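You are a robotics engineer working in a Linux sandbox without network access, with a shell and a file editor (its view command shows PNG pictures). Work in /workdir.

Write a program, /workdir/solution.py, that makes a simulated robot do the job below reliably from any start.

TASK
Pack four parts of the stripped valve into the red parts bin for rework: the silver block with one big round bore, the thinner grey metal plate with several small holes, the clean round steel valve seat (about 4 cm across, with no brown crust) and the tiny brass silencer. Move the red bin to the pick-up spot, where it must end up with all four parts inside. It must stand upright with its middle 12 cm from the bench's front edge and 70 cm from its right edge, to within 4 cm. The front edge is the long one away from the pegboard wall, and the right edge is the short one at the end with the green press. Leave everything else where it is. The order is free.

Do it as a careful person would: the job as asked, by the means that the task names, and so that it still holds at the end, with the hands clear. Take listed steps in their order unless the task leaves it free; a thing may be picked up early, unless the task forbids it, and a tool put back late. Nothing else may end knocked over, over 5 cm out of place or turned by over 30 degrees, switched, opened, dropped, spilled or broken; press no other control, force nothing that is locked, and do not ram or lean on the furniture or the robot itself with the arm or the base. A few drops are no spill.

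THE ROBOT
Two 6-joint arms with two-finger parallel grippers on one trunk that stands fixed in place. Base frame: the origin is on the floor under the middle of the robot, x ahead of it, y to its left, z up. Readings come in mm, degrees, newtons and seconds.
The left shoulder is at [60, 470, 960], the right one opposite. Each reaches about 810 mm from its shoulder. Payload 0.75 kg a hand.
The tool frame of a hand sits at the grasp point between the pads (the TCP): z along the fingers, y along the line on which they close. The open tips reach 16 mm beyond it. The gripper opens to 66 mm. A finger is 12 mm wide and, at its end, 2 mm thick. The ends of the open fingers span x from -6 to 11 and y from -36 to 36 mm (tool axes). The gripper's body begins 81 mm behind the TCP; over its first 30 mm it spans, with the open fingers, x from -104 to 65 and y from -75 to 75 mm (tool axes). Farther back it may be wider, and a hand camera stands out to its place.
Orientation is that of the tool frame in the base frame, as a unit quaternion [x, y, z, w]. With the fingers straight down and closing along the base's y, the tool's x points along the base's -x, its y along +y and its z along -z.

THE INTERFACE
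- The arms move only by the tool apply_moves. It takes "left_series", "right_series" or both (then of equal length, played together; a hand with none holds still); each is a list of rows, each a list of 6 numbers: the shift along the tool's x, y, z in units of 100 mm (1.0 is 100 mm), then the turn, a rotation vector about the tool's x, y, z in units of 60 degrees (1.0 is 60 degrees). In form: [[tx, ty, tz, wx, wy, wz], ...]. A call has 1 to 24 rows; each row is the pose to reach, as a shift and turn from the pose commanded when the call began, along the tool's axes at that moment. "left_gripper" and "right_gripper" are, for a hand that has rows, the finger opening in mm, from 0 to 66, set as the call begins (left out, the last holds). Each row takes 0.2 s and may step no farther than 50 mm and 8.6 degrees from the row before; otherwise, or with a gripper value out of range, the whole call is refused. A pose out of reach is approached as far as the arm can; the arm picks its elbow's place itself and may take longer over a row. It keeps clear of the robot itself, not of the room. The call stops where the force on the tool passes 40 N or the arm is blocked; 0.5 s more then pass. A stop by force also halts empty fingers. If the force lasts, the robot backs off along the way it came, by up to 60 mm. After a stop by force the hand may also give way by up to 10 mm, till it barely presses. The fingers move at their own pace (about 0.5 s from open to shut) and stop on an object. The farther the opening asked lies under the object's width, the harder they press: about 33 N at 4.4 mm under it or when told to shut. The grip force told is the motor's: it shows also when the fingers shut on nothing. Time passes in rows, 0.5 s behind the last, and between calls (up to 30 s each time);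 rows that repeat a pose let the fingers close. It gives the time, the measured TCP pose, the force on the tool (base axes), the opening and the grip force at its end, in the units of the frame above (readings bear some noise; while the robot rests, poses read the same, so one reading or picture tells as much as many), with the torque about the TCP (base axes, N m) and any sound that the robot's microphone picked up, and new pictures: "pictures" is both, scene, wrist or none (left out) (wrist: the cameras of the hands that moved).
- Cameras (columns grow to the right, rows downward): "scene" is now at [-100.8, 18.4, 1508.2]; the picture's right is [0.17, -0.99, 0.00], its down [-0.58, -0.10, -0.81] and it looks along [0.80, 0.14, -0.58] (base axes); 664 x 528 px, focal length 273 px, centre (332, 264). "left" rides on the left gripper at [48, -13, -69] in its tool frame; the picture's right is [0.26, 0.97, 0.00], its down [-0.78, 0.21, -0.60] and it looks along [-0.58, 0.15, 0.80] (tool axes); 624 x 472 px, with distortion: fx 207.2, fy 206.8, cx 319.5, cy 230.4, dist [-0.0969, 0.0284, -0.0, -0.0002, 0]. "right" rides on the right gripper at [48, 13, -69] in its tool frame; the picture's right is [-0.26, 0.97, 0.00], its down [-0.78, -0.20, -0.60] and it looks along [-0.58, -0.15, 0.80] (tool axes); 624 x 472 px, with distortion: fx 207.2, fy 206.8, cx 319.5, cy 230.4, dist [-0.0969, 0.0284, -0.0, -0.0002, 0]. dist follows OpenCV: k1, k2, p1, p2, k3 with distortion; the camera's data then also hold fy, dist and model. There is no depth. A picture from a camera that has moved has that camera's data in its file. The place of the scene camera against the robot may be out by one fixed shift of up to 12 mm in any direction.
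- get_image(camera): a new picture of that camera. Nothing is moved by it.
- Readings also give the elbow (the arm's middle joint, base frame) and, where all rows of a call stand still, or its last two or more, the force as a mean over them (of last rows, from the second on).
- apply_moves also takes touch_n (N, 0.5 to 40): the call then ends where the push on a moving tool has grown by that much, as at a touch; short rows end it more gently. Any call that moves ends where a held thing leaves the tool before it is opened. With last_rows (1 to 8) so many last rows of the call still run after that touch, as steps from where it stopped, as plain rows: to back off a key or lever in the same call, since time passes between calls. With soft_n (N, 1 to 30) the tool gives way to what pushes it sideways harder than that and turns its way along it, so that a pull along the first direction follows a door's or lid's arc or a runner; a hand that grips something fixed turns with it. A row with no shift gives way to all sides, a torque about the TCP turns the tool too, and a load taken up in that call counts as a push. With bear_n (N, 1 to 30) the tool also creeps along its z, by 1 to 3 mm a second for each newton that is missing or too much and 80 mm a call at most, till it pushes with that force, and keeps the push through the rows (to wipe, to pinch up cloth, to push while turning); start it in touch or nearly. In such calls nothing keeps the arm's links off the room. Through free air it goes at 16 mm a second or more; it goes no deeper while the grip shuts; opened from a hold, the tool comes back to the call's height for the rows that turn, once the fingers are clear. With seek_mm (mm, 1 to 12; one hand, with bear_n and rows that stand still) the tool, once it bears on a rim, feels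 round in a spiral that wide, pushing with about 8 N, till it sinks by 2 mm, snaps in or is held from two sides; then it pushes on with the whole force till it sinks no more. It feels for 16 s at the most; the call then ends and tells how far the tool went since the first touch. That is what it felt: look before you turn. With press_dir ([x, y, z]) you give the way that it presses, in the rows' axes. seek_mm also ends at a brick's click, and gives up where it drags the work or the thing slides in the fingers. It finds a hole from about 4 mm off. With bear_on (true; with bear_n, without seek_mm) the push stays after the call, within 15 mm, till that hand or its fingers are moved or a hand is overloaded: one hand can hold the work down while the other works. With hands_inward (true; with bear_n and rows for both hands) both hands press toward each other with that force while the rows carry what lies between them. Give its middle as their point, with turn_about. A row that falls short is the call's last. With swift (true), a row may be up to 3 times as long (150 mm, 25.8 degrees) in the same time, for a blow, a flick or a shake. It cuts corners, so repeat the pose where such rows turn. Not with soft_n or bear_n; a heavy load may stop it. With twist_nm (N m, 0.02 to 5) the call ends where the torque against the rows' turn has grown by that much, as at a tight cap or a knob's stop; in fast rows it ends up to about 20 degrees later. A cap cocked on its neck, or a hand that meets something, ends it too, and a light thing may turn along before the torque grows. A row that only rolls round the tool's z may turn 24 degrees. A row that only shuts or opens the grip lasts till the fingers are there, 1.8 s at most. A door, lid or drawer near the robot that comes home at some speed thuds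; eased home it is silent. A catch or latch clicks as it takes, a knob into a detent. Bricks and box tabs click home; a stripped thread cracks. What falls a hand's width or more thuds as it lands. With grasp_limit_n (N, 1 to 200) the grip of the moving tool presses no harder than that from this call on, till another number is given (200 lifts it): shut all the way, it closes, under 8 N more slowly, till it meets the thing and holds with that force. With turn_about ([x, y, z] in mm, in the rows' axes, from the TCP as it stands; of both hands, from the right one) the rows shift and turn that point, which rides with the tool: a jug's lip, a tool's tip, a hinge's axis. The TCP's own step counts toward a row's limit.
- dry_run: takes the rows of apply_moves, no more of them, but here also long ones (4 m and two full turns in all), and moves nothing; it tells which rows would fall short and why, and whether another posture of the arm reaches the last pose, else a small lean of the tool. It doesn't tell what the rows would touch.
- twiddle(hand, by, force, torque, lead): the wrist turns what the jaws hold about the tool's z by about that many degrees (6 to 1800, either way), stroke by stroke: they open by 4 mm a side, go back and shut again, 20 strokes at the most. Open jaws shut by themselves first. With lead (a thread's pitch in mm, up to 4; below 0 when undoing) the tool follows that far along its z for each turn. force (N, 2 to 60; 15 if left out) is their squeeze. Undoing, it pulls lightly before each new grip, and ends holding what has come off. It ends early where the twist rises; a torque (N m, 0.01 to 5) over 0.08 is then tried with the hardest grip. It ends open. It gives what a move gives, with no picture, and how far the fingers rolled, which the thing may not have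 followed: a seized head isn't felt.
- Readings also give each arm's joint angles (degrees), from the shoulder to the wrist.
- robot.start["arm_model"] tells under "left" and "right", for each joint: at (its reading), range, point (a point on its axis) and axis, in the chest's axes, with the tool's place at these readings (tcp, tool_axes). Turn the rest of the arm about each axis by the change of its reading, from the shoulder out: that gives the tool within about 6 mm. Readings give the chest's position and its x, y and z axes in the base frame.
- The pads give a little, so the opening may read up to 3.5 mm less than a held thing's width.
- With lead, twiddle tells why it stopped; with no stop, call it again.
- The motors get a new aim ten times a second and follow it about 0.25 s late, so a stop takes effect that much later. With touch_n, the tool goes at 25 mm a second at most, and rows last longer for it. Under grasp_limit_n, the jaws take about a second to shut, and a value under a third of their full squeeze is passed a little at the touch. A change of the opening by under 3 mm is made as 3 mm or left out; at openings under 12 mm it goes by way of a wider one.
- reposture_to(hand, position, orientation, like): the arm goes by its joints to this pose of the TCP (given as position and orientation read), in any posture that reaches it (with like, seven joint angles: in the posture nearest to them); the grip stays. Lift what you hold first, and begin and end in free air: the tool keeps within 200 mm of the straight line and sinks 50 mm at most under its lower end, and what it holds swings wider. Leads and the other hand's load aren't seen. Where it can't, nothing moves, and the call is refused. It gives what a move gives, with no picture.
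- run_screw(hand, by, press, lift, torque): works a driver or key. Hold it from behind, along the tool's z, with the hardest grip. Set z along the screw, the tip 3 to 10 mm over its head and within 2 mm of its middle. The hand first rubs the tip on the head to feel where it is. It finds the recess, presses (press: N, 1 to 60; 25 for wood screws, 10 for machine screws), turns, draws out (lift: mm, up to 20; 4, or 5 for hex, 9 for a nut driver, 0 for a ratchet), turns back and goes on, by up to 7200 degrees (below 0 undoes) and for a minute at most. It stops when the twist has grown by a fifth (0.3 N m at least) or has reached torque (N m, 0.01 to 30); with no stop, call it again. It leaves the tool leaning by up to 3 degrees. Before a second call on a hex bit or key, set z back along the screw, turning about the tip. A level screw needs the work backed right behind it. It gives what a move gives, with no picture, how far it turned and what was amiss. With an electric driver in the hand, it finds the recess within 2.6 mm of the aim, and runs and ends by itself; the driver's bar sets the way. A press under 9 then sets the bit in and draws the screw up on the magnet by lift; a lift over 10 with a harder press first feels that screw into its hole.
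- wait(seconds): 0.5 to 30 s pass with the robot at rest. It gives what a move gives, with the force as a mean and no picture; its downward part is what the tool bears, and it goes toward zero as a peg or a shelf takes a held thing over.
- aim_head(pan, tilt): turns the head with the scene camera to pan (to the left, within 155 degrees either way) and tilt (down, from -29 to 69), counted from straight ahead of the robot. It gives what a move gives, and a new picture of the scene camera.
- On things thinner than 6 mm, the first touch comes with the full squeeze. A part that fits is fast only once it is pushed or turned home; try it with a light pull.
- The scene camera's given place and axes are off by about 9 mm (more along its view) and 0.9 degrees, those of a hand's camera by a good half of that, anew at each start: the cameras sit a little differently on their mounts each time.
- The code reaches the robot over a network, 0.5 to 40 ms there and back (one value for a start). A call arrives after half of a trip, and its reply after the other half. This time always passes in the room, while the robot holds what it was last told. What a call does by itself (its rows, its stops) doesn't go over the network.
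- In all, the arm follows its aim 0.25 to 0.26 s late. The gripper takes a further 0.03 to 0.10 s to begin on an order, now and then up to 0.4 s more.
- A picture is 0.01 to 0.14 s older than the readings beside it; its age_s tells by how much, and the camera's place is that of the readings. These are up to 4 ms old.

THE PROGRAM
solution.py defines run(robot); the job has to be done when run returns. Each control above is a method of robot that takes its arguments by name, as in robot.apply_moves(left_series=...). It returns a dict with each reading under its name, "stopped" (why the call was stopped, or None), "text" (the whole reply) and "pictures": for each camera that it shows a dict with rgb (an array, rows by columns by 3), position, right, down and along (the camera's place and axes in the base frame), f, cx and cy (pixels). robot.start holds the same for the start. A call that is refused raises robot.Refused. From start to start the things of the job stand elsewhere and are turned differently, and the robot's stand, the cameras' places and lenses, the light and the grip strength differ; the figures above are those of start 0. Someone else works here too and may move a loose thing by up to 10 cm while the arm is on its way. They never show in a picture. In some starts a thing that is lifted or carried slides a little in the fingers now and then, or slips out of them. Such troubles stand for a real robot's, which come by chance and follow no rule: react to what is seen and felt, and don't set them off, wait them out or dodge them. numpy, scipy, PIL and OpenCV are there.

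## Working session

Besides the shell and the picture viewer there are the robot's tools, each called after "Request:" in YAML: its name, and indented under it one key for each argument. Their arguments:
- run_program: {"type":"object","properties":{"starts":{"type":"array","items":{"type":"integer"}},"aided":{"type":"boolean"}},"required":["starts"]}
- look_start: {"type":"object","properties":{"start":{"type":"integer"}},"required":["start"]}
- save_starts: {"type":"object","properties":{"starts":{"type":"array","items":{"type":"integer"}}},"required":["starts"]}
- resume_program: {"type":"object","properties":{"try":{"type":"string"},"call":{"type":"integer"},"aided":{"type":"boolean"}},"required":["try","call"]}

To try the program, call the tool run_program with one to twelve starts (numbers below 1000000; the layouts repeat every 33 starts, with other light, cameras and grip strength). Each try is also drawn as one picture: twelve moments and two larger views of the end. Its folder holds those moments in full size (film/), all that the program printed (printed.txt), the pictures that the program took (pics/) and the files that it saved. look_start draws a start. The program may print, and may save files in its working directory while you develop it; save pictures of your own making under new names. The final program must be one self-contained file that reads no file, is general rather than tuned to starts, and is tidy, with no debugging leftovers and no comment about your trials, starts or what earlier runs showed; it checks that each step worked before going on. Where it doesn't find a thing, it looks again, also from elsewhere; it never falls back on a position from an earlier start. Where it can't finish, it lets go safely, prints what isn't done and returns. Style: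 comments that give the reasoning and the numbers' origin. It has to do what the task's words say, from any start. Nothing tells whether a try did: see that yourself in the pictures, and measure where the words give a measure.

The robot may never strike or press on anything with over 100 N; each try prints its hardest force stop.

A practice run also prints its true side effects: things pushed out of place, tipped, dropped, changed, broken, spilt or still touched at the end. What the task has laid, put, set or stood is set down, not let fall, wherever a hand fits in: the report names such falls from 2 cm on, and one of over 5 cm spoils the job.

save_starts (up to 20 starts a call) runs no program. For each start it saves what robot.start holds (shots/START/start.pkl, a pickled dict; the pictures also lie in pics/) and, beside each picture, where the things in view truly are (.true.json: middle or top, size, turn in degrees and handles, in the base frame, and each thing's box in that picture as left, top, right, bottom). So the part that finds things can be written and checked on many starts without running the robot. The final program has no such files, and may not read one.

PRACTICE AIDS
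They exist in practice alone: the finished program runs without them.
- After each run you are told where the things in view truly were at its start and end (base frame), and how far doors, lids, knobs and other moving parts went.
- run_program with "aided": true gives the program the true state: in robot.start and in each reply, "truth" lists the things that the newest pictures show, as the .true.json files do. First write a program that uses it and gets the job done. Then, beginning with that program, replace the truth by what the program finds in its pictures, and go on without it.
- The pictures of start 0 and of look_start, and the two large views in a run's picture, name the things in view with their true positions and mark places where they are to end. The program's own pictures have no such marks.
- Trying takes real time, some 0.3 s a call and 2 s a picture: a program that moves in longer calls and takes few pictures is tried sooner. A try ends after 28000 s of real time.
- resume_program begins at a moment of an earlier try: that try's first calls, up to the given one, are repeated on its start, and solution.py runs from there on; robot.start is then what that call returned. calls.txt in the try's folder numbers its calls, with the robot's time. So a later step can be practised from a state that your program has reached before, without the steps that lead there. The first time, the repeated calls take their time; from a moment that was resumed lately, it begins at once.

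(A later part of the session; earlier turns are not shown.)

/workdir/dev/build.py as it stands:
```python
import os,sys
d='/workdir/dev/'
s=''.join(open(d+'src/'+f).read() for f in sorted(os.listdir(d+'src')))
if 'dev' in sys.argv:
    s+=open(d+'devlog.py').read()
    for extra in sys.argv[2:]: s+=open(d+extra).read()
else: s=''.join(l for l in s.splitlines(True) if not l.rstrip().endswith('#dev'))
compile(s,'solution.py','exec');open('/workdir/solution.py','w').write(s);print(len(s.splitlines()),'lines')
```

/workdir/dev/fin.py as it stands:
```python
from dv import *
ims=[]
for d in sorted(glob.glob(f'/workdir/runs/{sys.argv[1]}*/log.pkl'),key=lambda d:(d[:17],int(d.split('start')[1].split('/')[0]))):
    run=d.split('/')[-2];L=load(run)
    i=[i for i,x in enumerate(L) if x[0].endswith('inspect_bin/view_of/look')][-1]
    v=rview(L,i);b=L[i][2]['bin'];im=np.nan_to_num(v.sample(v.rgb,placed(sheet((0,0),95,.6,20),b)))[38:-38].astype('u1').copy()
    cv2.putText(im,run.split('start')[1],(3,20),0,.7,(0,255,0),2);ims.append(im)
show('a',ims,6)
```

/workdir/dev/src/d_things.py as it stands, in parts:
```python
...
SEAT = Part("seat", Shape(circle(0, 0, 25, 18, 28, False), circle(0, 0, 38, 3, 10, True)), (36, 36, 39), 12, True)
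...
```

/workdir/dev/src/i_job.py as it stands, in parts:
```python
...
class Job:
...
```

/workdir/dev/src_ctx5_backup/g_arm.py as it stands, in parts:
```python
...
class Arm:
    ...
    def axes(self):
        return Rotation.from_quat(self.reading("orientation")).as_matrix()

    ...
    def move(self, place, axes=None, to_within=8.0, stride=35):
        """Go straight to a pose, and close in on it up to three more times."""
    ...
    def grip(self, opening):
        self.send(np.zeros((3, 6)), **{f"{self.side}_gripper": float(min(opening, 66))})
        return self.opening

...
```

Request:
run_program:
  starts: [31,76,99,101,103,111,113,115]
  aided: true

```text
start 31: the program ran to its end; ended at 569 s after 456 calls; force stops 0; side effects: none; picture: runs/024_start31/film.png
truly, at the start (base frame, mm): valve seat middle [374.0, 192.0, 899.0], turned 104.0 degrees; rework bin top [345.0, -21.0, 884.0], turned -110.0 degrees; brass silencer middle [396.0, -242.0, 886.0], turned 162.0 degrees; cylinder block middle [391.0, 135.0, 894.0], turned -89.0 degrees; manifold plate middle [317.0, 296.0, 888.0], turned 156.0 degrees; rework bin middle [345.0, -21.0, 920.0], turned -110.0 degrees; workbench top top [580.0, 100.0, 880.0], turned -90.0 degrees; dust cap middle [555.0, -205.0, 948.0], turned -86.0 degrees; dispensing valve body middle [554.0, -205.0, 916.0], turned -86.0 degrees; gland nut middle [603.0, 214.0, 891.0], turned to 0.0 degrees (shut 0.0, open 360.0); dust cap middle [650.0, -210.0, 948.0], turned -97.0 degrees; coil connector middle [609.0, 237.0, 891.0], turned -88.0 degrees
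truly, at the end (base frame, mm): valve seat middle [411.0, -266.0, 903.0], turned 12.0 degrees; rework bin top [368.0, -247.0, 884.0], turned -110.0 degrees; cylinder block middle [380.0, -232.0, 898.0], turned 161.0 degrees; manifold plate middle [329.0, -233.0, 892.0], turned 161.0 degrees; rework bin middle [368.0, -247.0, 920.0], turned -110.0 degrees; workbench top top [580.0, 100.0, 880.0], turned -90.0 degrees; test record slip middle [325.0, -766.0, 881.0], its own corners [[275.0, -732.0, 880.0], [275.0, -800.0, 880.0], [375.0, -800.0, 880.0], [375.0, -732.0, 880.0]], 100% lying open; blue rag middle [379.0, -593.0, 881.0], its own corners [[241.0, -476.0, 881.0], [257.0, -714.0, 881.0], [500.0, -702.0, 881.0], [485.0, -464.0, 882.0]], 100% lying open; test record slip middle [329.0, -838.0, 881.0], its own corners [[279.0, -804.0, 880.0], [279.0, -872.0, 880.0], [379.0, -872.0, 880.0], [379.0, -804.0, 880.0]], 100% lying open; ink pad middle [435.0, -795.0, 886.0], turned -88.0 degrees; test record slip middle [325.0, -910.0, 881.0], its own corners [[275.0, -876.0, 880.0], [275.0, -944.0, 881.0], [375.0, -944.0, 880.0], [375.0, -876.0, 880.0]], 100% lying open; rubber stamp middle [440.0, -895.0, 918.0], turned -90.0 degrees; parts scale tare button middle [529.0, 705.0, 899.0], slid to -0.0 (shut 0.0, open 2.0); solenoid coil middle [540.0, 575.0, 895.0], turned -80.0 degrees; stem guide block middle [545.0, -730.0, 895.0], turned -82.0 degrees; bronze bush middle [540.0, -815.0, 912.0], slid to 0.0 (shut 0.0, open 10.0)
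truly, parts that move: gland nut turns from 0 (shut) to 360 (open) degrees: 0 at the start, 0 to 0 on the way, 0 at the end; vice jaw slides from 0 (shut) to 80 (open) mm: 0 at the start, 0 to 0 on the way, 0 at the end; vice screw bar turns from 0 (shut) to 200 (open) degrees: 0 at the start, 0 to 0 on the way, 0 at the end; bronze bush slides from 0 (shut) to 10 (open) mm: 0 at the start, 0 to 0 on the way, 0 at the end; parts scale tare button slides from 0 (shut) to 2 (open) mm: -0 at the start, -0 to -0 on the way, -0 at the end; coil tester switch turns from -25 (shut) to 25 (open) degrees: -25 at the start, -25 to -25 on the way, -25 at the end; measure button slides from 0 (shut) to 3 (open) mm: -0 at the start, -0 to -0 on the way, -0 at the end; clamp pad slides from 0 (shut) to 3 (open) mm: -0 at the start, -0 to -0 on the way, -0 at the end
[456] Done: the full bin is at the pick-up spot.

start 76: the program ran to its end; ended at 642 s after 542 calls; force stops 0; side effects: none; picture: runs/024_start76/film.png
truly, at the start (base frame, mm): valve seat middle [450.0, 150.0, 899.0], turned -149.0 degrees; rework bin top [350.0, -70.0, 884.0], turned 77.0 degrees; cylinder block middle [229.0, 149.0, 894.0], turned -175.0 degrees; manifold plate middle [424.0, 215.0, 888.0], turned 83.0 degrees; rework bin middle [350.0, -70.0, 920.0], turned 77.0 degrees; workbench top top [530.0, 100.0, 880.0], turned -90.0 degrees; dust cap middle [505.0, -205.0, 948.0], turned -86.0 degrees; dispensing valve body middle [504.0, -205.0, 916.0], turned -86.0 degrees; dust cap middle [600.0, -210.0, 948.0], turned -97.0 degrees; gland nut middle [553.0, 214.0, 891.0], turned to 0.0 degrees (shut 0.0, open 360.0); coil connector middle [559.0, 237.0, 891.0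], turned -88.0 degrees; dispensing valve body middle [599.0, -210.0, 916.0], turned -97.0 degrees; hex key middle [495.0, -370.0, 881.0], turned -85.0 degrees; piston middle [631.0, 121.0, 894.0], turned 96.0 degrees; solenoid valve middle [615.0, 233.0, 891.0], turned -88.0 degrees
truly, at the end (base frame, mm): valve seat middle [281.0, -238.0, 903.0], turned -65.0 degrees; rework bin top [323.0, -253.0, 884.0], turned 79.0 degrees; cylinder block middle [315.0, -269.0, 898.0], turned 170.0 degrees; manifold plate middle [364.0, -261.0, 892.0], turned -11.0 degrees; rework bin middle [323.0, -253.0, 920.0], turned 79.0 degrees; workbench top top [530.0, 100.0, 880.0], turned -90.0 degrees; test record slip middle [275.0, -766.0, 881.0], its own corners [[225.0, -732.0, 880.0], [225.0, -800.0, 880.0], [325.0, -800.0, 880.0], [325.0, -732.0, 880.0]], 100% lying open; blue rag middle [329.0, -593.0, 881.0], its own corners [[191.0, -476.0, 881.0], [207.0, -714.0, 881.0], [450.0, -702.0, 881.0], [435.0, -464.0, 882.0]], 100% lying open; test record slip middle [279.0, -838.0, 881.0], its own corners [[229.0, -804.0, 880.0], [229.0, -872.0, 880.0], [329.0, -872.0, 880.0], [329.0, -804.0, 880.0]], 100% lying open; ink pad middle [385.0, -795.0, 886.0], turned -88.0 degrees; test record slip middle [275.0, -910.0, 881.0], its own corners [[225.0, -876.0, 880.0], [225.0, -944.0, 881.0], [325.0, -944.0, 880.0], [325.0, -876.0, 880.0]], 100% lying open; rubber stamp middle [390.0, -895.0, 918.0], turned -90.0 degrees; stem guide block middle [495.0, -730.0, 895.0], turned -82.0 degrees; bronze bush middle [490.0, -815.0, 912.0], slid to 0.0 (shut 0.0, open 10.0); solenoid coil middle [490.0, 575.0, 895.0], turned -80.0 degrees; stem guide block middle [490.0, -815.0, 895.0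], turned -96.0 degrees
truly, parts that move: gland nut turns from 0 (shut) to 360 (open) degrees: 0 at the start, 0 to 0 on the way, 0 at the end; vice jaw slides from 0 (shut) to 80 (open) mm: 0 at the start, 0 to 0 on the way, 0 at the end; coil tester switch turns from -25 (shut) to 25 (open) degrees: -25 at the start, -25 to -25 on the way, -25 at the end; bronze bush slides from 0 (shut) to 10 (open) mm: 0 at the start, 0 to 0 on the way, 0 at the end; vice screw bar turns from 0 (shut) to 200 (open) degrees: 0 at the start, 0 to 0 on the way, 0 at the end; parts scale tare button slides from 0 (shut) to 2 (open) mm: -0 at the start, -0 to -0 on the way, -0 at the end; clamp pad slides from 0 (shut) to 3 (open) mm: -0 at the start, -0 to -0 on the way, -0 at the end; clamp bar turns from -3 (shut) to 90 (open) degrees: 82 at the start, 82 to 82 on the way, 82 at the end
[92] Trouble: the bin is no longer under the hand
[354] Trouble: stopped in row 4 (left hand): the held thing left the tool; the commanded pose is now the measured one
[542] Done: the full bin is at the pick-up spot.

start 99: the program ran to its end; ended at 495 s after 409 calls; force stops 0; side effects: none; picture: runs/024_start99/film.png
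truly, at the start (base frame, mm): valve seat middle [551.0, 241.0, 899.0], turned -76.0 degrees; rework bin top [424.0, -71.0, 884.0], turned -3.0 degrees; cylinder block middle [322.0, 112.0, 894.0], turned -176.0 degrees; manifold plate middle [363.0, 372.0, 888.0], turned 155.0 degrees; rework bin middle [424.0, -71.0, 920.0], turned -3.0 degrees; workbench top top [630.0, 150.0, 880.0], turned -90.0 degrees; dust cap middle [605.0, -155.0, 948.0], turned -86.0 degrees; vice jaw middle [310.0, 1010.0, 950.0], slid to 0.0 (shut 0.0, open 80.0); vice screw bar middle [235.0, 1010.0, 926.0], turned to 0.0 degrees (shut 0.0, open 200.0); dispensing valve body middle [604.0, -155.0, 916.0], turned -86.0 degrees; solenoid coil middle [590.0, 625.0, 895.0], turned -80.0 degrees; coil tester switch middle [578.0, 525.0, 892.0], turned to -25.0 degrees (shut -25.0, open 25.0)
truly, at the end (base frame, mm): valve seat middle [420.0, -158.0, 903.0], turned -71.0 degrees; cylinder block middle [398.0, -197.0, 898.0], turned 88.0 degrees; manifold plate middle [418.0, -250.0, 892.0], turned 98.0 degrees; rework bin middle [416.0, -202.0, 920.0], turned -3.0 degrees; workbench top top [630.0, 150.0, 880.0], turned -90.0 degrees; test record slip middle [375.0, -716.0, 881.0], its own corners [[325.0, -682.0, 880.0], [325.0, -750.0, 880.0], [425.0, -750.0, 880.0], [425.0, -682.0, 880.0]], 100% lying open; test record slip middle [379.0, -788.0, 881.0], its own corners [[329.0, -754.0, 880.0], [329.0, -822.0, 880.0], [429.0, -822.0, 880.0], [429.0, -754.0, 880.0]], 100% lying open; test record slip middle [375.0, -860.0, 881.0], its own corners [[325.0, -826.0, 880.0], [325.0, -894.0, 881.0], [425.0, -894.0, 880.0], [425.0, -826.0, 880.0]], 100% lying open; blue rag middle [429.0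, -543.0, 881.0], its own corners [[291.0, -426.0, 881.0], [307.0, -664.0, 881.0], [550.0, -652.0, 881.0], [535.0, -414.0, 882.0]], 100% lying open; ink pad middle [485.0, -745.0, 886.0], turned -88.0 degrees; rubber stamp middle [490.0, -845.0, 918.0], turned -90.0 degrees
truly, parts that move: vice jaw slides from 0 (shut) to 80 (open) mm: 0 at the start, 0 to 0 on the way, 0 at the end; vice screw bar turns from 0 (shut) to 200 (open) degrees: 0 at the start, 0 to 0 on the way, 0 at the end; coil tester switch turns from -25 (shut) to 25 (open) degrees: -25 at the start, -25 to -25 on the way, -25 at the end; measure button slides from 0 (shut) to 3 (open) mm: -0 at the start, -0 to -0 on the way, -0 at the end; gland nut turns from 0 (shut) to 360 (open) degrees: 0 at the start, 0 to 0 on the way, 0 at the end; clamp pad slides from 0 (shut) to 3 (open) mm: -0 at the start, -0 to -0 on the way, -0 at the end; clamp bar turns from -3 (shut) to 90 (open) degrees: 82 at the start, 82 to 82 on the way, 82 at the end; toggle clamp turns from 0 (shut) to 95 (open) degrees: 95 at the start, 95 to 95 on the way, 95 at the end
[409] Done: the full bin is at the pick-up spot.

start 101: the program ran to its end; ended at 557 s after 458 calls; force stops 0; side effects: none; picture: runs/024_start101/film.png
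truly, at the start (base frame, mm): valve seat middle [456.0, 121.0, 899.0], turned -92.0 degrees; rework bin top [393.0, -7.0, 884.0], turned 6.0 degrees; cylinder block middle [304.0, 171.0, 894.0], turned 173.0 degrees; manifold plate middle [391.0, 348.0, 888.0], turned 163.0 degrees; rework bin middle [393.0, -7.0, 920.0], turned 6.0 degrees; workbench top top [580.0, 100.0, 880.0], turned -90.0 degrees; dust cap middle [555.0, -205.0, 948.0], turned -86.0 degrees; dispensing valve body middle [554.0, -205.0, 916.0], turned -86.0 degrees; dust cap middle [650.0, -210.0, 948.0], turned -97.0 degrees; gland nut middle [603.0, 214.0, 891.0], turned to 0.0 degrees (shut 0.0, open 360.0)
truly, at the end (base frame, mm): valve seat middle [367.0, -200.0, 903.0], turned -85.0 degrees; rework bin top [364.0, -248.0, 884.0], turned 2.0 degrees; cylinder block middle [346.0, -243.0, 898.0], turned 92.0 degrees; manifold plate middle [365.0, -291.0, 892.0], turned 92.0 degrees; rework bin middle [364.0, -248.0, 920.0], turned 2.0 degrees; workbench top top [580.0, 100.0, 880.0], turned -90.0 degrees; test record slip middle [325.0, -766.0, 881.0], its own corners [[275.0, -732.0, 880.0], [275.0, -800.0, 880.0], [375.0, -800.0, 880.0], [375.0, -732.0, 880.0]], 100% lying open; blue rag middle [379.0, -593.0, 881.0], its own corners [[241.0, -476.0, 881.0], [257.0, -714.0, 881.0], [500.0, -702.0, 881.0], [485.0, -464.0, 882.0]], 100% lying open; test record slip middle [329.0, -838.0, 881.0], its own corners [[279.0, -804.0, 880.0], [279.0, -872.0, 880.0], [379.0, -872.0, 880.0], [379.0, -804.0, 880.0]], 100% lying open; ink pad middle [435.0, -795.0, 886.0], turned -88.0 degrees; test record slip middle [325.0, -910.0, 881.0], its own corners [[275.0, -876.0, 880.0], [275.0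, -944.0, 881.0], [375.0, -944.0, 880.0], [375.0, -876.0, 880.0]], 100% lying open; rubber stamp middle [440.0, -895.0, 918.0], turned -90.0 degrees; parts scale tare button middle [529.0, 705.0, 899.0], slid to -0.0 (shut 0.0, open 2.0); stem guide block middle [545.0, -730.0, 895.0], turned -82.0 degrees; solenoid coil middle [540.0, 575.0, 895.0], turned -80.0 degrees; stem guide block middle [540.0, -815.0, 895.0], turned -96.0 degrees
truly, parts that move: gland nut turns from 0 (shut) to 360 (open) degrees: 0 at the start, 0 to 0 on the way, 0 at the end; vice jaw slides from 0 (shut) to 80 (open) mm: 0 at the start, 0 to 0 on the way, 0 at the end; vice screw bar turns from 0 (shut) to 200 (open) degrees: 0 at the start, 0 to 0 on the way, 0 at the end; bronze bush slides from 0 (shut) to 10 (open) mm: 0 at the start, 0 to 0 on the way, 0 at the end; parts scale tare button slides from 0 (shut) to 2 (open) mm: -0 at the start, -0 to -0 on the way, -0 at the end; coil tester switch turns from -25 (shut) to 25 (open) degrees: -25 at the start, -25 to -25 on the way, -25 at the end; measure button slides from 0 (shut) to 3 (open) mm: -0 at the start, -0 to -0 on the way, -0 at the end; clamp pad slides from 0 (shut) to 3 (open) mm: -0 at the start, -0 to -0 on the way, -0 at the end
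[261] Trouble: the block is no longer under the hand
[458] Done: the full bin is at the pick-up spot.

start 103: the program ran to its end; ended at 553 s after 449 calls; force stops 0; side effects: none; picture: runs/024_start103/film.png
truly, at the start (base frame, mm): valve seat middle [415.0, 159.0, 899.0], turned 110.0 degrees; rework bin top [291.0, -41.0, 884.0], turned -18.0 degrees; brass silencer middle [396.0, -168.0, 886.0], turned -88.0 degrees; cylinder block middle [274.0, 257.0, 894.0], turned 46.0 degrees; manifold plate middle [436.0, 305.0, 888.0], turned 43.0 degrees; rework bin middle [291.0, -41.0, 920.0], turned -18.0 degrees; workbench top top [530.0, 150.0, 880.0], turned -90.0 degrees; dust cap middle [505.0, -155.0, 948.0], turned -86.0 degrees; dispensing valve body middle [504.0, -155.0, 916.0], turned -86.0 degrees; gland nut middle [553.0, 264.0, 891.0], turned to 0.0 degrees (shut 0.0, open 360.0); coil connector middle [559.0, 287.0, 891.0], turned -88.0 degrees; dust cap middle [600.0, -160.0, 948.0], turned -97.0 degrees; dispensing valve body middle [599.0, -160.0, 916.0], turned -97.0 degrees; solenoid valve middle [615.0, 283.0, 891.0], turned -88.0 degrees; piston middle [631.0, 171.0, 894.0], turned 96.0 degrees; grease brush middle [550.0, 385.0, 883.0], turned 2.0 degrees
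truly, at the end (base frame, mm): valve seat middle [327.0, -158.0, 906.0], turned -138.0 degrees; rework bin top [316.0, -201.0, 884.0], turned -17.0 degrees; cylinder block middle [301.0, -190.0, 898.0], turned -107.0 degrees; manifold plate middle [305.0, -240.0, 892.0], turned -105.0 degrees; rework bin middle [316.0, -201.0, 920.0], turned -17.0 degrees; workbench top top [530.0, 150.0, 880.0], turned -90.0 degrees; test record slip middle [275.0, -716.0, 881.0], its own corners [[225.0, -682.0, 880.0], [225.0, -750.0, 880.0], [325.0, -750.0, 880.0], [325.0, -682.0, 880.0]], 100% lying open; test record slip middle [279.0, -788.0, 881.0], its own corners [[229.0, -754.0, 880.0], [229.0, -822.0, 880.0], [329.0, -822.0, 880.0], [329.0, -754.0, 880.0]], 100% lying open; ink pad middle [385.0, -745.0, 886.0], turned -88.0 degrees; blue rag middle [329.0, -543.0, 881.0], its own corners [[191.0, -426.0, 881.0], [207.0, -664.0, 881.0], [450.0, -652.0, 881.0], [435.0, -414.0, 882.0]], 100% lying open; test record slip middle [275.0, -860.0, 881.0], its own corners [[225.0, -826.0, 880.0], [225.0, -894.0, 881.0], [325.0, -894.0, 880.0], [325.0, -826.0, 880.0]], 100% lying open; rubber stamp middle [390.0, -845.0, 918.0], turned -90.0 degrees; stem guide block middle [495.0, -680.0, 895.0], turned -82.0 degrees; solenoid coil middle [490.0, 625.0, 895.0], turned -80.0 degrees; stem guide block middle [490.0, -765.0, 895.0], turned -96.0 degrees; coil tester switch middle [478.0, 525.0, 892.0], turned to -25.0 degrees (shut -25.0, open 25.0)
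truly, parts that move: gland nut turns from 0 (shut) to 360 (open) degrees: 0 at the start, 0 to 0 on the way, 0 at the end; parts scale tare button slides from 0 (shut) to 2 (open) mm: -0 at the start, -0 to -0 on the way, -0 at the end; vice jaw slides from 0 (shut) to 80 (open) mm: 0 at the start, 0 to 0 on the way, 0 at the end; coil tester switch turns from -25 (shut) to 25 (open) degrees: -25 at the start, -25 to -25 on the way, -25 at the end; bronze bush slides from 0 (shut) to 10 (open) mm: 0 at the start, 0 to 0 on the way, 0 at the end; override button slides from 0 (shut) to 2 (open) mm: -0 at the start, -0 to -0 on the way, -0 at the end; clamp pad slides from 0 (shut) to 3 (open) mm: -0 at the start, -0 to -0 on the way, -0 at the end; clamp bar turns from -3 (shut) to 90 (open) degrees: 82 at the start, 82 to 82 on the way, 82 at the end
[449] Done: the full bin is at the pick-up spot.

start 111: the program ran to its end; ended at 703 s after 574 calls; force stops 0; side effects: none; picture: runs/024_start111/film.png
truly, at the start (base frame, mm): valve seat middle [512.0, 277.0, 899.0], turned 79.0 degrees; rework bin top [439.0, -47.0, 884.0], turned -95.0 degrees; brass silencer middle [338.0, -141.0, 886.0], turned 178.0 degrees; cylinder block middle [317.0, 274.0, 894.0], turned -57.0 degrees; manifold plate middle [381.0, 121.0, 888.0], turned -41.0 degrees; rework bin middle [439.0, -47.0, 920.0], turned -95.0 degrees; workbench top top [580.0, 100.0, 880.0], turned -90.0 degrees; dust cap middle [555.0, -205.0, 948.0], turned -86.0 degrees; dispensing valve body middle [554.0, -205.0, 916.0], turned -86.0 degrees; gland nut middle [603.0, 214.0, 891.0], turned to 0.0 degrees (shut 0.0, open 360.0); coil connector middle [609.0, 237.0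, 891.0], turned -88.0 degrees; grease brush middle [600.0, 335.0, 883.0], turned 2.0 degrees; dust cap middle [650.0, -210.0, 948.0], turned -97.0 degrees; solenoid valve middle [665.0, 233.0, 891.0], turned -88.0 degrees; coil tester switch middle [528.0, 475.0, 892.0], turned to -25.0 degrees (shut -25.0, open 25.0)
truly, at the end (base frame, mm): valve seat middle [416.0, -260.0, 902.0], turned -6.0 degrees; rework bin top [374.0, -252.0, 884.0], turned -97.0 degrees; cylinder block middle [380.0, -239.0, 898.0], turned -6.0 degrees; manifold plate middle [334.0, -250.0, 892.0], turned -6.0 degrees; rework bin middle [374.0, -252.0, 920.0], turned -97.0 degrees; workbench top top [580.0, 100.0, 880.0], turned -90.0 degrees; test record slip middle [325.0, -766.0, 881.0], its own corners [[275.0, -732.0, 880.0], [275.0, -800.0, 880.0], [375.0, -800.0, 880.0], [375.0, -732.0, 880.0]], 100% lying open; test record slip middle [329.0, -838.0, 881.0], its own corners [[279.0, -804.0, 880.0], [279.0, -872.0, 880.0], [379.0, -872.0, 880.0], [379.0, -804.0, 880.0]], 100% lying open; blue rag middle [379.0, -593.0, 881.0], its own corners [[241.0, -476.0, 881.0], [257.0, -714.0, 881.0], [500.0, -702.0, 881.0], [485.0, -464.0, 882.0]], 100% lying open; ink pad middle [435.0, -795.0, 886.0], turned -88.0 degrees; test record slip middle [325.0, -910.0, 881.0], its own corners [[275.0, -876.0, 880.0], [275.0, -944.0, 881.0], [375.0, -944.0, 880.0], [375.0, -876.0, 880.0]], 100% lying open; rubber stamp middle [440.0, -895.0, 918.0], turned -90.0 degrees; stem guide block middle [545.0, -730.0, 895.0], turned -82.0 degrees; solenoid coil middle [540.0, 575.0, 895.0], turned -80.0 degrees; stem guide block middle [540.0, -815.0, 895.0], turned -96.0 degrees; cross screwdriver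 middle [555.0, -570.0, 895.0], turned 86.0 degrees
truly, parts that move: gland nut turns from 0 (shut) to 360 (open) degrees: 0 at the start, 0 to 0 on the way, 0 at the end; coil tester switch turns from -25 (shut) to 25 (open) degrees: -25 at the start, -25 to -25 on the way, -25 at the end; vice jaw slides from 0 (shut) to 80 (open) mm: 0 at the start, 0 to 0 on the way, 0 at the end; parts scale tare button slides from 0 (shut) to 2 (open) mm: -0 at the start, -0 to -0 on the way, -0 at the end; bronze bush slides from 0 (shut) to 10 (open) mm: 0 at the start, 0 to 0 on the way, 0 at the end; measure button slides from 0 (shut) to 3 (open) mm: -0 at the start, -0 to -0 on the way, -0 at the end; gauge lifting lever turns from 0 (shut) to 48 (open) degrees: -0 at the start, -0 to -0 on the way, -0 at the end; clamp pad slides from 0 (shut) to 3 (open) mm: -0 at the start, -0 to -0 on the way, -0 at the end
[304] Trouble: the block is no longer under the hand
[430] Trouble: stopped in row 5 (left hand): the held thing left the tool; the commanded pose is now the measured one
[574] Done: the full bin is at the pick-up spot.

start 113: the program ran to its end; ended at 561 s after 472 calls; force stops 0; side effects: none; picture: runs/024_start113/film.png
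truly, at the start (base frame, mm): valve seat middle [420.0, 142.0, 899.0], turned 118.0 degrees; rework bin top [398.0, -51.0, 884.0], turned -35.0 degrees; brass silencer middle [382.0, -178.0, 886.0], turned -151.0 degrees; cylinder block middle [359.0, 233.0, 894.0], turned -161.0 degrees; manifold plate middle [461.0, 342.0, 888.0], turned 109.0 degrees; rework bin middle [398.0, -51.0, 920.0], turned -35.0 degrees; workbench top top [630.0, 100.0, 880.0], turned -90.0 degrees; dust cap middle [605.0, -205.0, 948.0], turned -86.0 degrees; dispensing valve body middle [604.0, -205.0, 916.0], turned -86.0 degrees
truly, at the end (base frame, mm): valve seat middle [447.0, -210.0, 903.0], turned 94.0 degrees; cylinder block middle [405.0, -230.0, 898.0], turned 57.0 degrees; manifold plate middle [393.0, -281.0, 892.0], turned -125.0 degrees; rework bin middle [416.0, -248.0, 920.0], turned -34.0 degrees; workbench top top [630.0, 100.0, 880.0], turned -90.0 degrees; test record slip middle [375.0, -766.0, 881.0], its own corners [[325.0, -732.0, 880.0], [325.0, -800.0, 880.0], [425.0, -800.0, 880.0], [425.0, -732.0, 880.0]], 100% lying open; test record slip middle [379.0, -838.0, 881.0], its own corners [[329.0, -804.0, 880.0], [329.0, -872.0, 880.0], [429.0, -872.0, 880.0], [429.0, -804.0, 880.0]], 100% lying open; blue rag middle [429.0, -593.0, 881.0], its own corners [[291.0, -476.0, 881.0], [307.0, -714.0, 881.0], [550.0, -702.0, 881.0], [535.0, -464.0, 882.0]], 100% lying open; test record slip middle [375.0, -910.0, 881.0], its own corners [[325.0, -876.0, 880.0], [325.0, -944.0, 881.0], [425.0, -944.0, 880.0], [425.0, -876.0, 880.0]], 100% lying open; ink pad middle [485.0, -795.0, 886.0], turned -88.0 degrees; rubber stamp middle [490.0, -895.0, 918.0],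 turned -90.0 degrees
truly, parts that move: vice screw bar turns from 0 (shut) to 200 (open) degrees: 0 at the start, 0 to 0 on the way, 0 at the end; vice jaw slides from 0 (shut) to 80 (open) mm: 0 at the start, 0 to 0 on the way, 0 at the end; coil tester switch turns from -25 (shut) to 25 (open) degrees: -25 at the start, -25 to -25 on the way, -25 at the end; gland nut turns from 0 (shut) to 360 (open) degrees: 0 at the start, 0 to 0 on the way, 0 at the end; measure button slides from 0 (shut) to 3 (open) mm: -0 at the start, -0 to -0 on the way, -0 at the end; parts scale tare button slides from 0 (shut) to 2 (open) mm: -0 at the start, -0 to -0 on the way, -0 at the end; clamp pad slides from 0 (shut) to 3 (open) mm: -0 at the start, -0 to -0 on the way, -0 at the end; clamp bar turns from -3 (shut) to 90 (open) degrees: 82 at the start, 82 to 82 on the way, 82 at the end
[30] Trouble: the bin is no longer under the hand
[472] Done: the full bin is at the pick-up spot.

start 115: the program ran to its end; ended at 509 s after 417 calls; force stops 0; side effects: none; picture: runs/024_start115/film.png
truly, at the start (base frame, mm): valve seat middle [504.0, 254.0, 899.0], turned 78.0 degrees; rework bin top [319.0, -13.0, 884.0], turned 3.0 degrees; brass silencer middle [325.0, -153.0, 886.0], turned -72.0 degrees; cylinder block middle [434.0, 204.0, 894.0], turned -100.0 degrees; manifold plate middle [449.0, 330.0, 888.0], turned -151.0 degrees; rework bin middle [319.0, -13.0, 920.0], turned 3.0 degrees; workbench top top [580.0, 100.0, 880.0], turned -90.0 degrees; blue rag middle [379.0, -593.0, 881.0], its own corners [[241.0, -476.0, 881.0], [257.0, -714.0, 881.0], [500.0, -702.0, 881.0], [485.0, -464.0, 882.0]], 100% lying open; hex key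 middle [545.0, -370.0, 881.0], turned -85.0 degrees; cross screwdriver middle [555.0, -570.0, 895.0], turned 86.0 degrees; test record slip middle [325.0, -766.0, 881.0], its own corners [[275.0, -732.0, 880.0], [275.0, -800.0, 880.0], [375.0, -800.0, 880.0], [375.0, -732.0, 880.0]], 100% lying open; dust cap middle [555.0, -205.0, 948.0], turned -86.0 degrees; gland nut middle [603.0, 214.0, 891.0], turned to 0.0 degrees (shut 0.0, open 360.0); coil connector middle [609.0, 237.0, 891.0], turned -88.0 degrees; stem guide block middle [545.0, -730.0, 895.0], turned -82.0 degrees; dispensing valve body middle [554.0, -205.0, 916.0], turned -86.0 degrees
truly, at the end (base frame, mm): valve seat middle [368.0, -197.0, 903.0], turned 79.0 degrees; cylinder block middle [345.0, -236.0, 898.0], turned 91.0 degrees; manifold plate middle [367.0, -284.0, 892.0], turned 95.0 degrees; rework bin middle [365.0, -241.0, 920.0], turned 1.0 degrees; workbench top top [580.0, 100.0, 880.0], turned -90.0 degrees; test record slip middle [325.0, -766.0, 881.0], its own corners [[275.0, -732.0, 880.0], [275.0, -800.0, 880.0], [375.0, -800.0, 880.0], [375.0, -732.0, 880.0]], 100% lying open; test record slip middle [329.0, -838.0, 881.0], its own corners [[279.0, -804.0, 880.0], [279.0, -872.0, 880.0], [379.0, -872.0, 880.0], [379.0, -804.0, 880.0]], 100% lying open; blue rag middle [379.0, -593.0, 881.0], its own corners [[241.0, -476.0, 881.0], [257.0, -714.0, 881.0], [500.0, -702.0, 881.0], [485.0, -464.0, 882.0]], 100% lying open; test record slip middle [325.0, -910.0, 881.0], its own corners [[275.0, -876.0, 880.0], [275.0, -944.0, 881.0], [375.0, -944.0, 880.0], [375.0, -876.0, 880.0]], 100% lying open; ink pad middle [435.0, -795.0, 886.0], turned -88.0 degrees; rubber stamp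 middle [440.0, -895.0, 918.0], turned -90.0 degrees; stem guide block middle [545.0, -730.0, 895.0], turned -82.0 degrees; solenoid coil middle [540.0, 575.0, 895.0], turned -80.0 degrees; stem guide block middle [540.0, -815.0, 895.0], turned -96.0 degrees
truly, parts that move: gland nut turns from 0 (shut) to 360 (open) degrees: 0 at the start, 0 to 0 on the way, 0 at the end; vice jaw slides from 0 (shut) to 80 (open) mm: 0 at the start, 0 to 0 on the way, 0 at the end; bronze bush slides from 0 (shut) to 10 (open) mm: 0 at the start, 0 to 0 on the way, 0 at the end; coil tester switch turns from -25 (shut) to 25 (open) degrees: -25 at the start, -25 to -25 on the way, -25 at the end; measure button slides from 0 (shut) to 3 (open) mm: -0 at the start, -0 to -0 on the way, -0 at the end; gauge lifting lever turns from 0 (shut) to 48 (open) degrees: -0 at the start, -0 to -0 on the way, -0 at the end; parts scale tare button slides from 0 (shut) to 2 (open) mm: -0 at the start, -0 to -0 on the way, -0 at the end; vice screw bar turns from 0 (shut) to 200 (open) degrees: 0 at the start, 0 to 0 on the way, 0 at the end
[417] Done: the full bin is at the pick-up spot.
```

```bash
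cd /workdir/dev; python fin.py '02[34]'; cat > x_nip.py <<'EOF'

_cy=Job.carry
def _cy2(job,place,axes=None,**o):
    a=job.arm
    if not hasattr(job,'slid'): job.slid=set()
    if job.held.part is SEAT and a.side not in job.slid:
        job.slid.add(a.side);mv=a.move
        def m(*x,**k):
            del a.move;a.grip(50);a.move(a.place-17*a.axes[:,2],to_within=2);a.grip(0);a.move(a.place+20*Z,stride=12)
        a.move=m
    _cy(job,place,axes,**o)
Job.carry=_cy2
EOF
python build.py dev x_nip.py
```

```text
1533 lines
```

View /workdir/v/a.png

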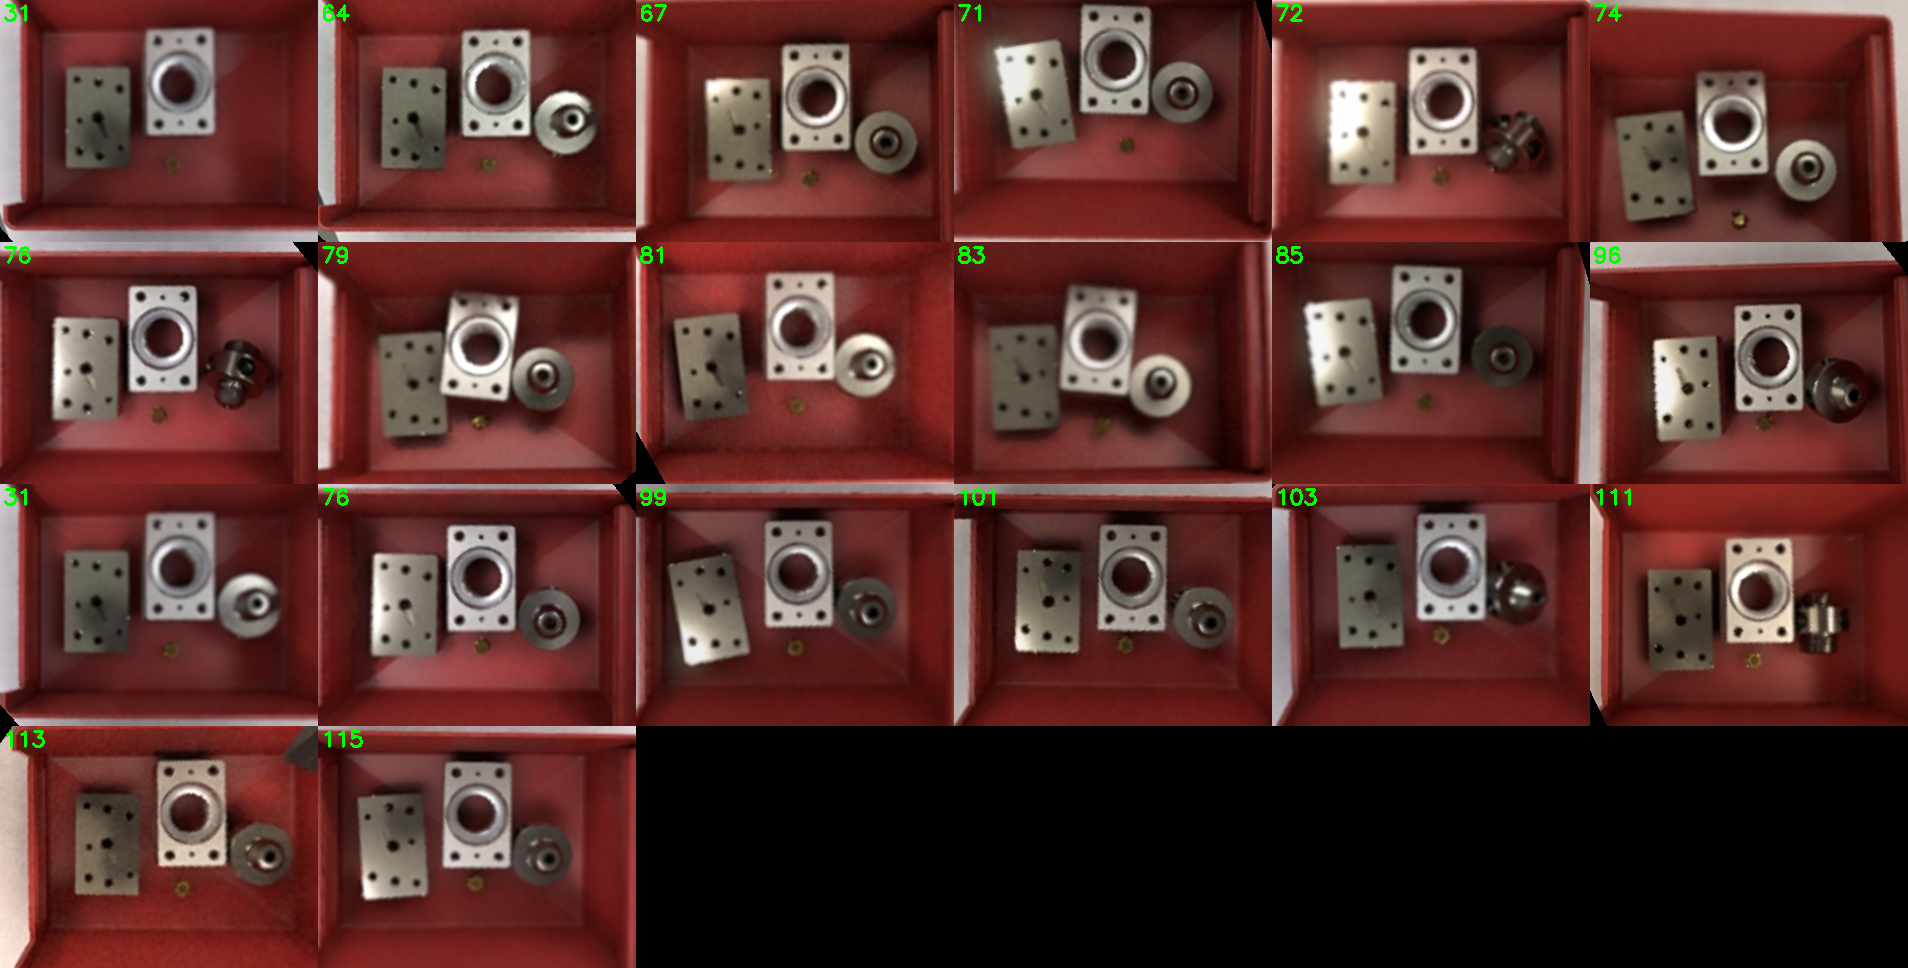

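Request:
run_program:
  starts: [119,120]
  aided: true

```text
start 119: the program ran to its end; ended at 610 s after 502 calls; force stops 0; side effects: none; picture: runs/025_start119/film.png
truly, at the start (base frame, mm): valve seat middle [453.0, 154.0, 899.0], turned -162.0 degrees; rework bin top [377.0, -177.0, 884.0], turned -58.0 degrees; cylinder block middle [389.0, 81.0, 894.0], turned 33.0 degrees; manifold plate middle [445.0, 226.0, 888.0], turned 10.0 degrees; rework bin middle [377.0, -177.0, 920.0], turned -58.0 degrees; workbench top top [580.0, 50.0, 880.0], turned -90.0 degrees; dust cap middle [555.0, -255.0, 948.0], turned -86.0 degrees; dispensing valve body middle [554.0, -255.0, 916.0], turned -86.0 degrees; dust cap middle [650.0, -260.0, 948.0], turned -97.0 degrees; gland nut middle [603.0, 164.0, 891.0], turned to 0.0 degrees (shut 0.0, open 360.0); hex key middle [545.0, -420.0, 881.0], turned -85.0 degrees; dispensing valve body middle [649.0, -260.0, 916.0], turned -97.0 degrees; coil connector middle [609.0, 187.0, 891.0], turned -88.0 degrees
truly, at the end (base frame, mm): valve seat middle [403.0, -272.0, 906.0], turned -178.0 degrees; cylinder block middle [360.0, -276.0, 898.0], turned -146.0 degrees; manifold plate middle [330.0, -317.0, 898.0], turned -145.0 degrees; rework bin middle [366.0, -296.0, 920.0], turned -56.0 degrees; workbench top top [580.0, 50.0, 880.0], turned -90.0 degrees; blue rag middle [379.0, -643.0, 881.0], its own corners [[241.0, -526.0, 881.0], [257.0, -764.0, 881.0], [500.0, -752.0, 881.0], [485.0, -514.0, 882.0]], 100% lying open; test record slip middle [325.0, -816.0, 881.0], its own corners [[275.0, -782.0, 880.0], [275.0, -850.0, 880.0], [375.0, -850.0, 880.0], [375.0, -782.0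, 880.0]], 100% lying open; test record slip middle [329.0, -888.0, 881.0], its own corners [[279.0, -854.0, 880.0], [279.0, -922.0, 880.0], [379.0, -922.0, 880.0], [379.0, -854.0, 880.0]], 100% lying open; ink pad middle [435.0, -845.0, 886.0], turned -88.0 degrees; test record slip middle [325.0, -960.0, 881.0], its own corners [[275.0, -926.0, 880.0], [275.0, -994.0, 881.0], [375.0, -994.0, 880.0], [375.0, -926.0, 880.0]], 100% lying open; bronze bush middle [545.0, -780.0, 912.0], slid to 0.0 (shut 0.0, open 10.0); rubber stamp middle [440.0, -945.0, 918.0], turned -90.0 degrees; stem guide block middle [545.0, -780.0, 895.0], turned -82.0 degrees; cross screwdriver middle [555.0, -620.0, 895.0], turned 86.0 degrees
truly, parts that move: gland nut turns from 0 (shut) to 360 (open) degrees: 0 at the start, 0 to 0 on the way, 0 at the end; vice jaw slides from 0 (shut) to 80 (open) mm: 0 at the start, 0 to 0 on the way, 0 at the end; parts scale tare button slides from 0 (shut) to 2 (open) mm: -0 at the start, -0 to -0 on the way, -0 at the end; bronze bush slides from 0 (shut) to 10 (open) mm: 0 at the start, 0 to 0 on the way, 0 at the end; measure button slides from 0 (shut) to 3 (open) mm: -0 at the start, -0 to -0 on the way, -0 at the end; coil tester switch turns from -25 (shut) to 25 (open) degrees: -25 at the start, -25 to -25 on the way, -25 at the end; clamp pad slides from 0 (shut) to 3 (open) mm: -0 at the start, -0 to -0 on the way, -0 at the end; clamp bar turns from -3 (shut) to 90 (open) degrees: 82 at the start, 82 to 82 on the way, 82 at the end
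[384] Trouble: the seat has slid in the fingers
[429] Trouble: the seat has slid in the fingers
[502] Done: the full bin is at the pick-up spot.

start 120: the program ran to its end; ended at 572 s after 474 calls; force stops 0; side effects: none; picture: runs/025_start120/film.png
truly, at the start (base frame, mm): valve seat middle [396.0, 163.0, 899.0], turned 97.0 degrees; rework bin top [378.0, -37.0, 884.0], turned -4.0 degrees; brass silencer middle [399.0, -238.0, 886.0], turned 4.0 degrees; cylinder block middle [319.0, 189.0, 894.0], turned -90.0 degrees; manifold plate middle [458.0, 147.0, 888.0], turned 172.0 degrees; rework bin middle [378.0, -37.0, 920.0], turned -4.0 degrees; workbench top top [530.0, 100.0, 880.0], turned -90.0 degrees; dust cap middle [505.0, -205.0, 948.0], turned -86.0 degrees; dispensing valve body middle [504.0, -205.0, 916.0], turned -86.0 degrees; gland nut middle [553.0, 214.0, 891.0], turned to 0.0 degrees (shut 0.0, open 360.0); dust cap middle [600.0, -210.0, 948.0], turned -97.0 degrees; coil connector middle [559.0, 237.0, 891.0], turned -88.0 degrees; dispensing valve body middle [599.0, -210.0, 916.0], turned -97.0 degrees; hex key middle [495.0, -370.0, 881.0], turned -85.0 degrees; piston middle [631.0, 121.0, 894.0], turned 96.0 degrees; solenoid valve middle [615.0, 233.0, 891.0], turned -88.0 degrees
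truly, at the end (base frame, mm): valve seat middle [317.0, -198.0, 903.0], turned 115.0 degrees; rework bin top [316.0, -246.0, 884.0], turned -6.0 degrees; cylinder block middle [299.0, -240.0, 898.0], turned 84.0 degrees; manifold plate middle [313.0, -289.0, 892.0], turned 87.0 degrees; rework bin middle [316.0, -246.0, 920.0], turned -6.0 degrees; workbench top top [530.0, 100.0, 880.0], turned -90.0 degrees; test record slip middle [275.0, -766.0, 881.0], its own corners [[225.0, -732.0, 880.0], [225.0, -800.0, 880.0], [325.0, -800.0, 880.0], [325.0, -732.0, 880.0]], 100% lying open; blue rag middle [329.0, -593.0, 881.0], its own corners [[191.0, -476.0, 881.0], [207.0, -714.0, 881.0], [450.0, -702.0, 881.0], [435.0, -464.0, 882.0]], 100% lying open; test record slip middle [279.0, -838.0, 881.0], its own corners [[229.0, -804.0, 880.0], [229.0, -872.0, 880.0], [329.0, -872.0, 880.0], [329.0, -804.0, 880.0]], 100% lying open; ink pad middle [385.0, -795.0, 886.0], turned -88.0 degrees; test record slip middle [275.0, -910.0, 881.0], its own corners [[225.0, -876.0, 880.0], [225.0, -944.0, 881.0], [325.0, -944.0, 880.0], [325.0, -876.0, 880.0]], 100% lying open; parts scale tare button middle [479.0, 705.0, 899.0], slid to -0.0 (shut 0.0, open 2.0); rubber stamp middle [390.0, -895.0, 918.0], turned -90.0 degrees; stem guide block middle [495.0, -730.0, 895.0], turned -82.0 degrees; solenoid coil middle [490.0, 575.0, 895.0], turned -80.0 degrees; stem guide block middle [490.0, -815.0, 895.0], turned -96.0 degrees
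truly, parts that move: gland nut turns from 0 (shut) to 360 (open) degrees: 0 at the start, 0 to 0 on the way, 0 at the end; vice jaw slides from 0 (shut) to 80 (open) mm: 0 at the start, 0 to 0 on the way, 0 at the end; coil tester switch turns from -25 (shut) to 25 (open) degrees: -25 at the start, -25 to -25 on the way, -25 at the end; bronze bush slides from 0 (shut) to 10 (open) mm: 0 at the start, 0 to 0 on the way, 0 at the end; parts scale tare button slides from 0 (shut) to 2 (open) mm: -0 at the start, -0 to -0 on the way, -0 at the end; clamp pad slides from 0 (shut) to 3 (open) mm: -0 at the start, -0 to -0 on the way, -0 at the end; clamp bar turns from -3 (shut) to 90 (open) degrees: 82 at the start, 82 to 82 on the way, 82 at the end; tester power switch turns from -25 (shut) to 25 (open) degrees: -25 at the start, -25 to -25 on the way, -25 at the end
[376] Trouble: the seat has slid in the fingers
[474] Done: the full bin is at the pick-up spot.
```

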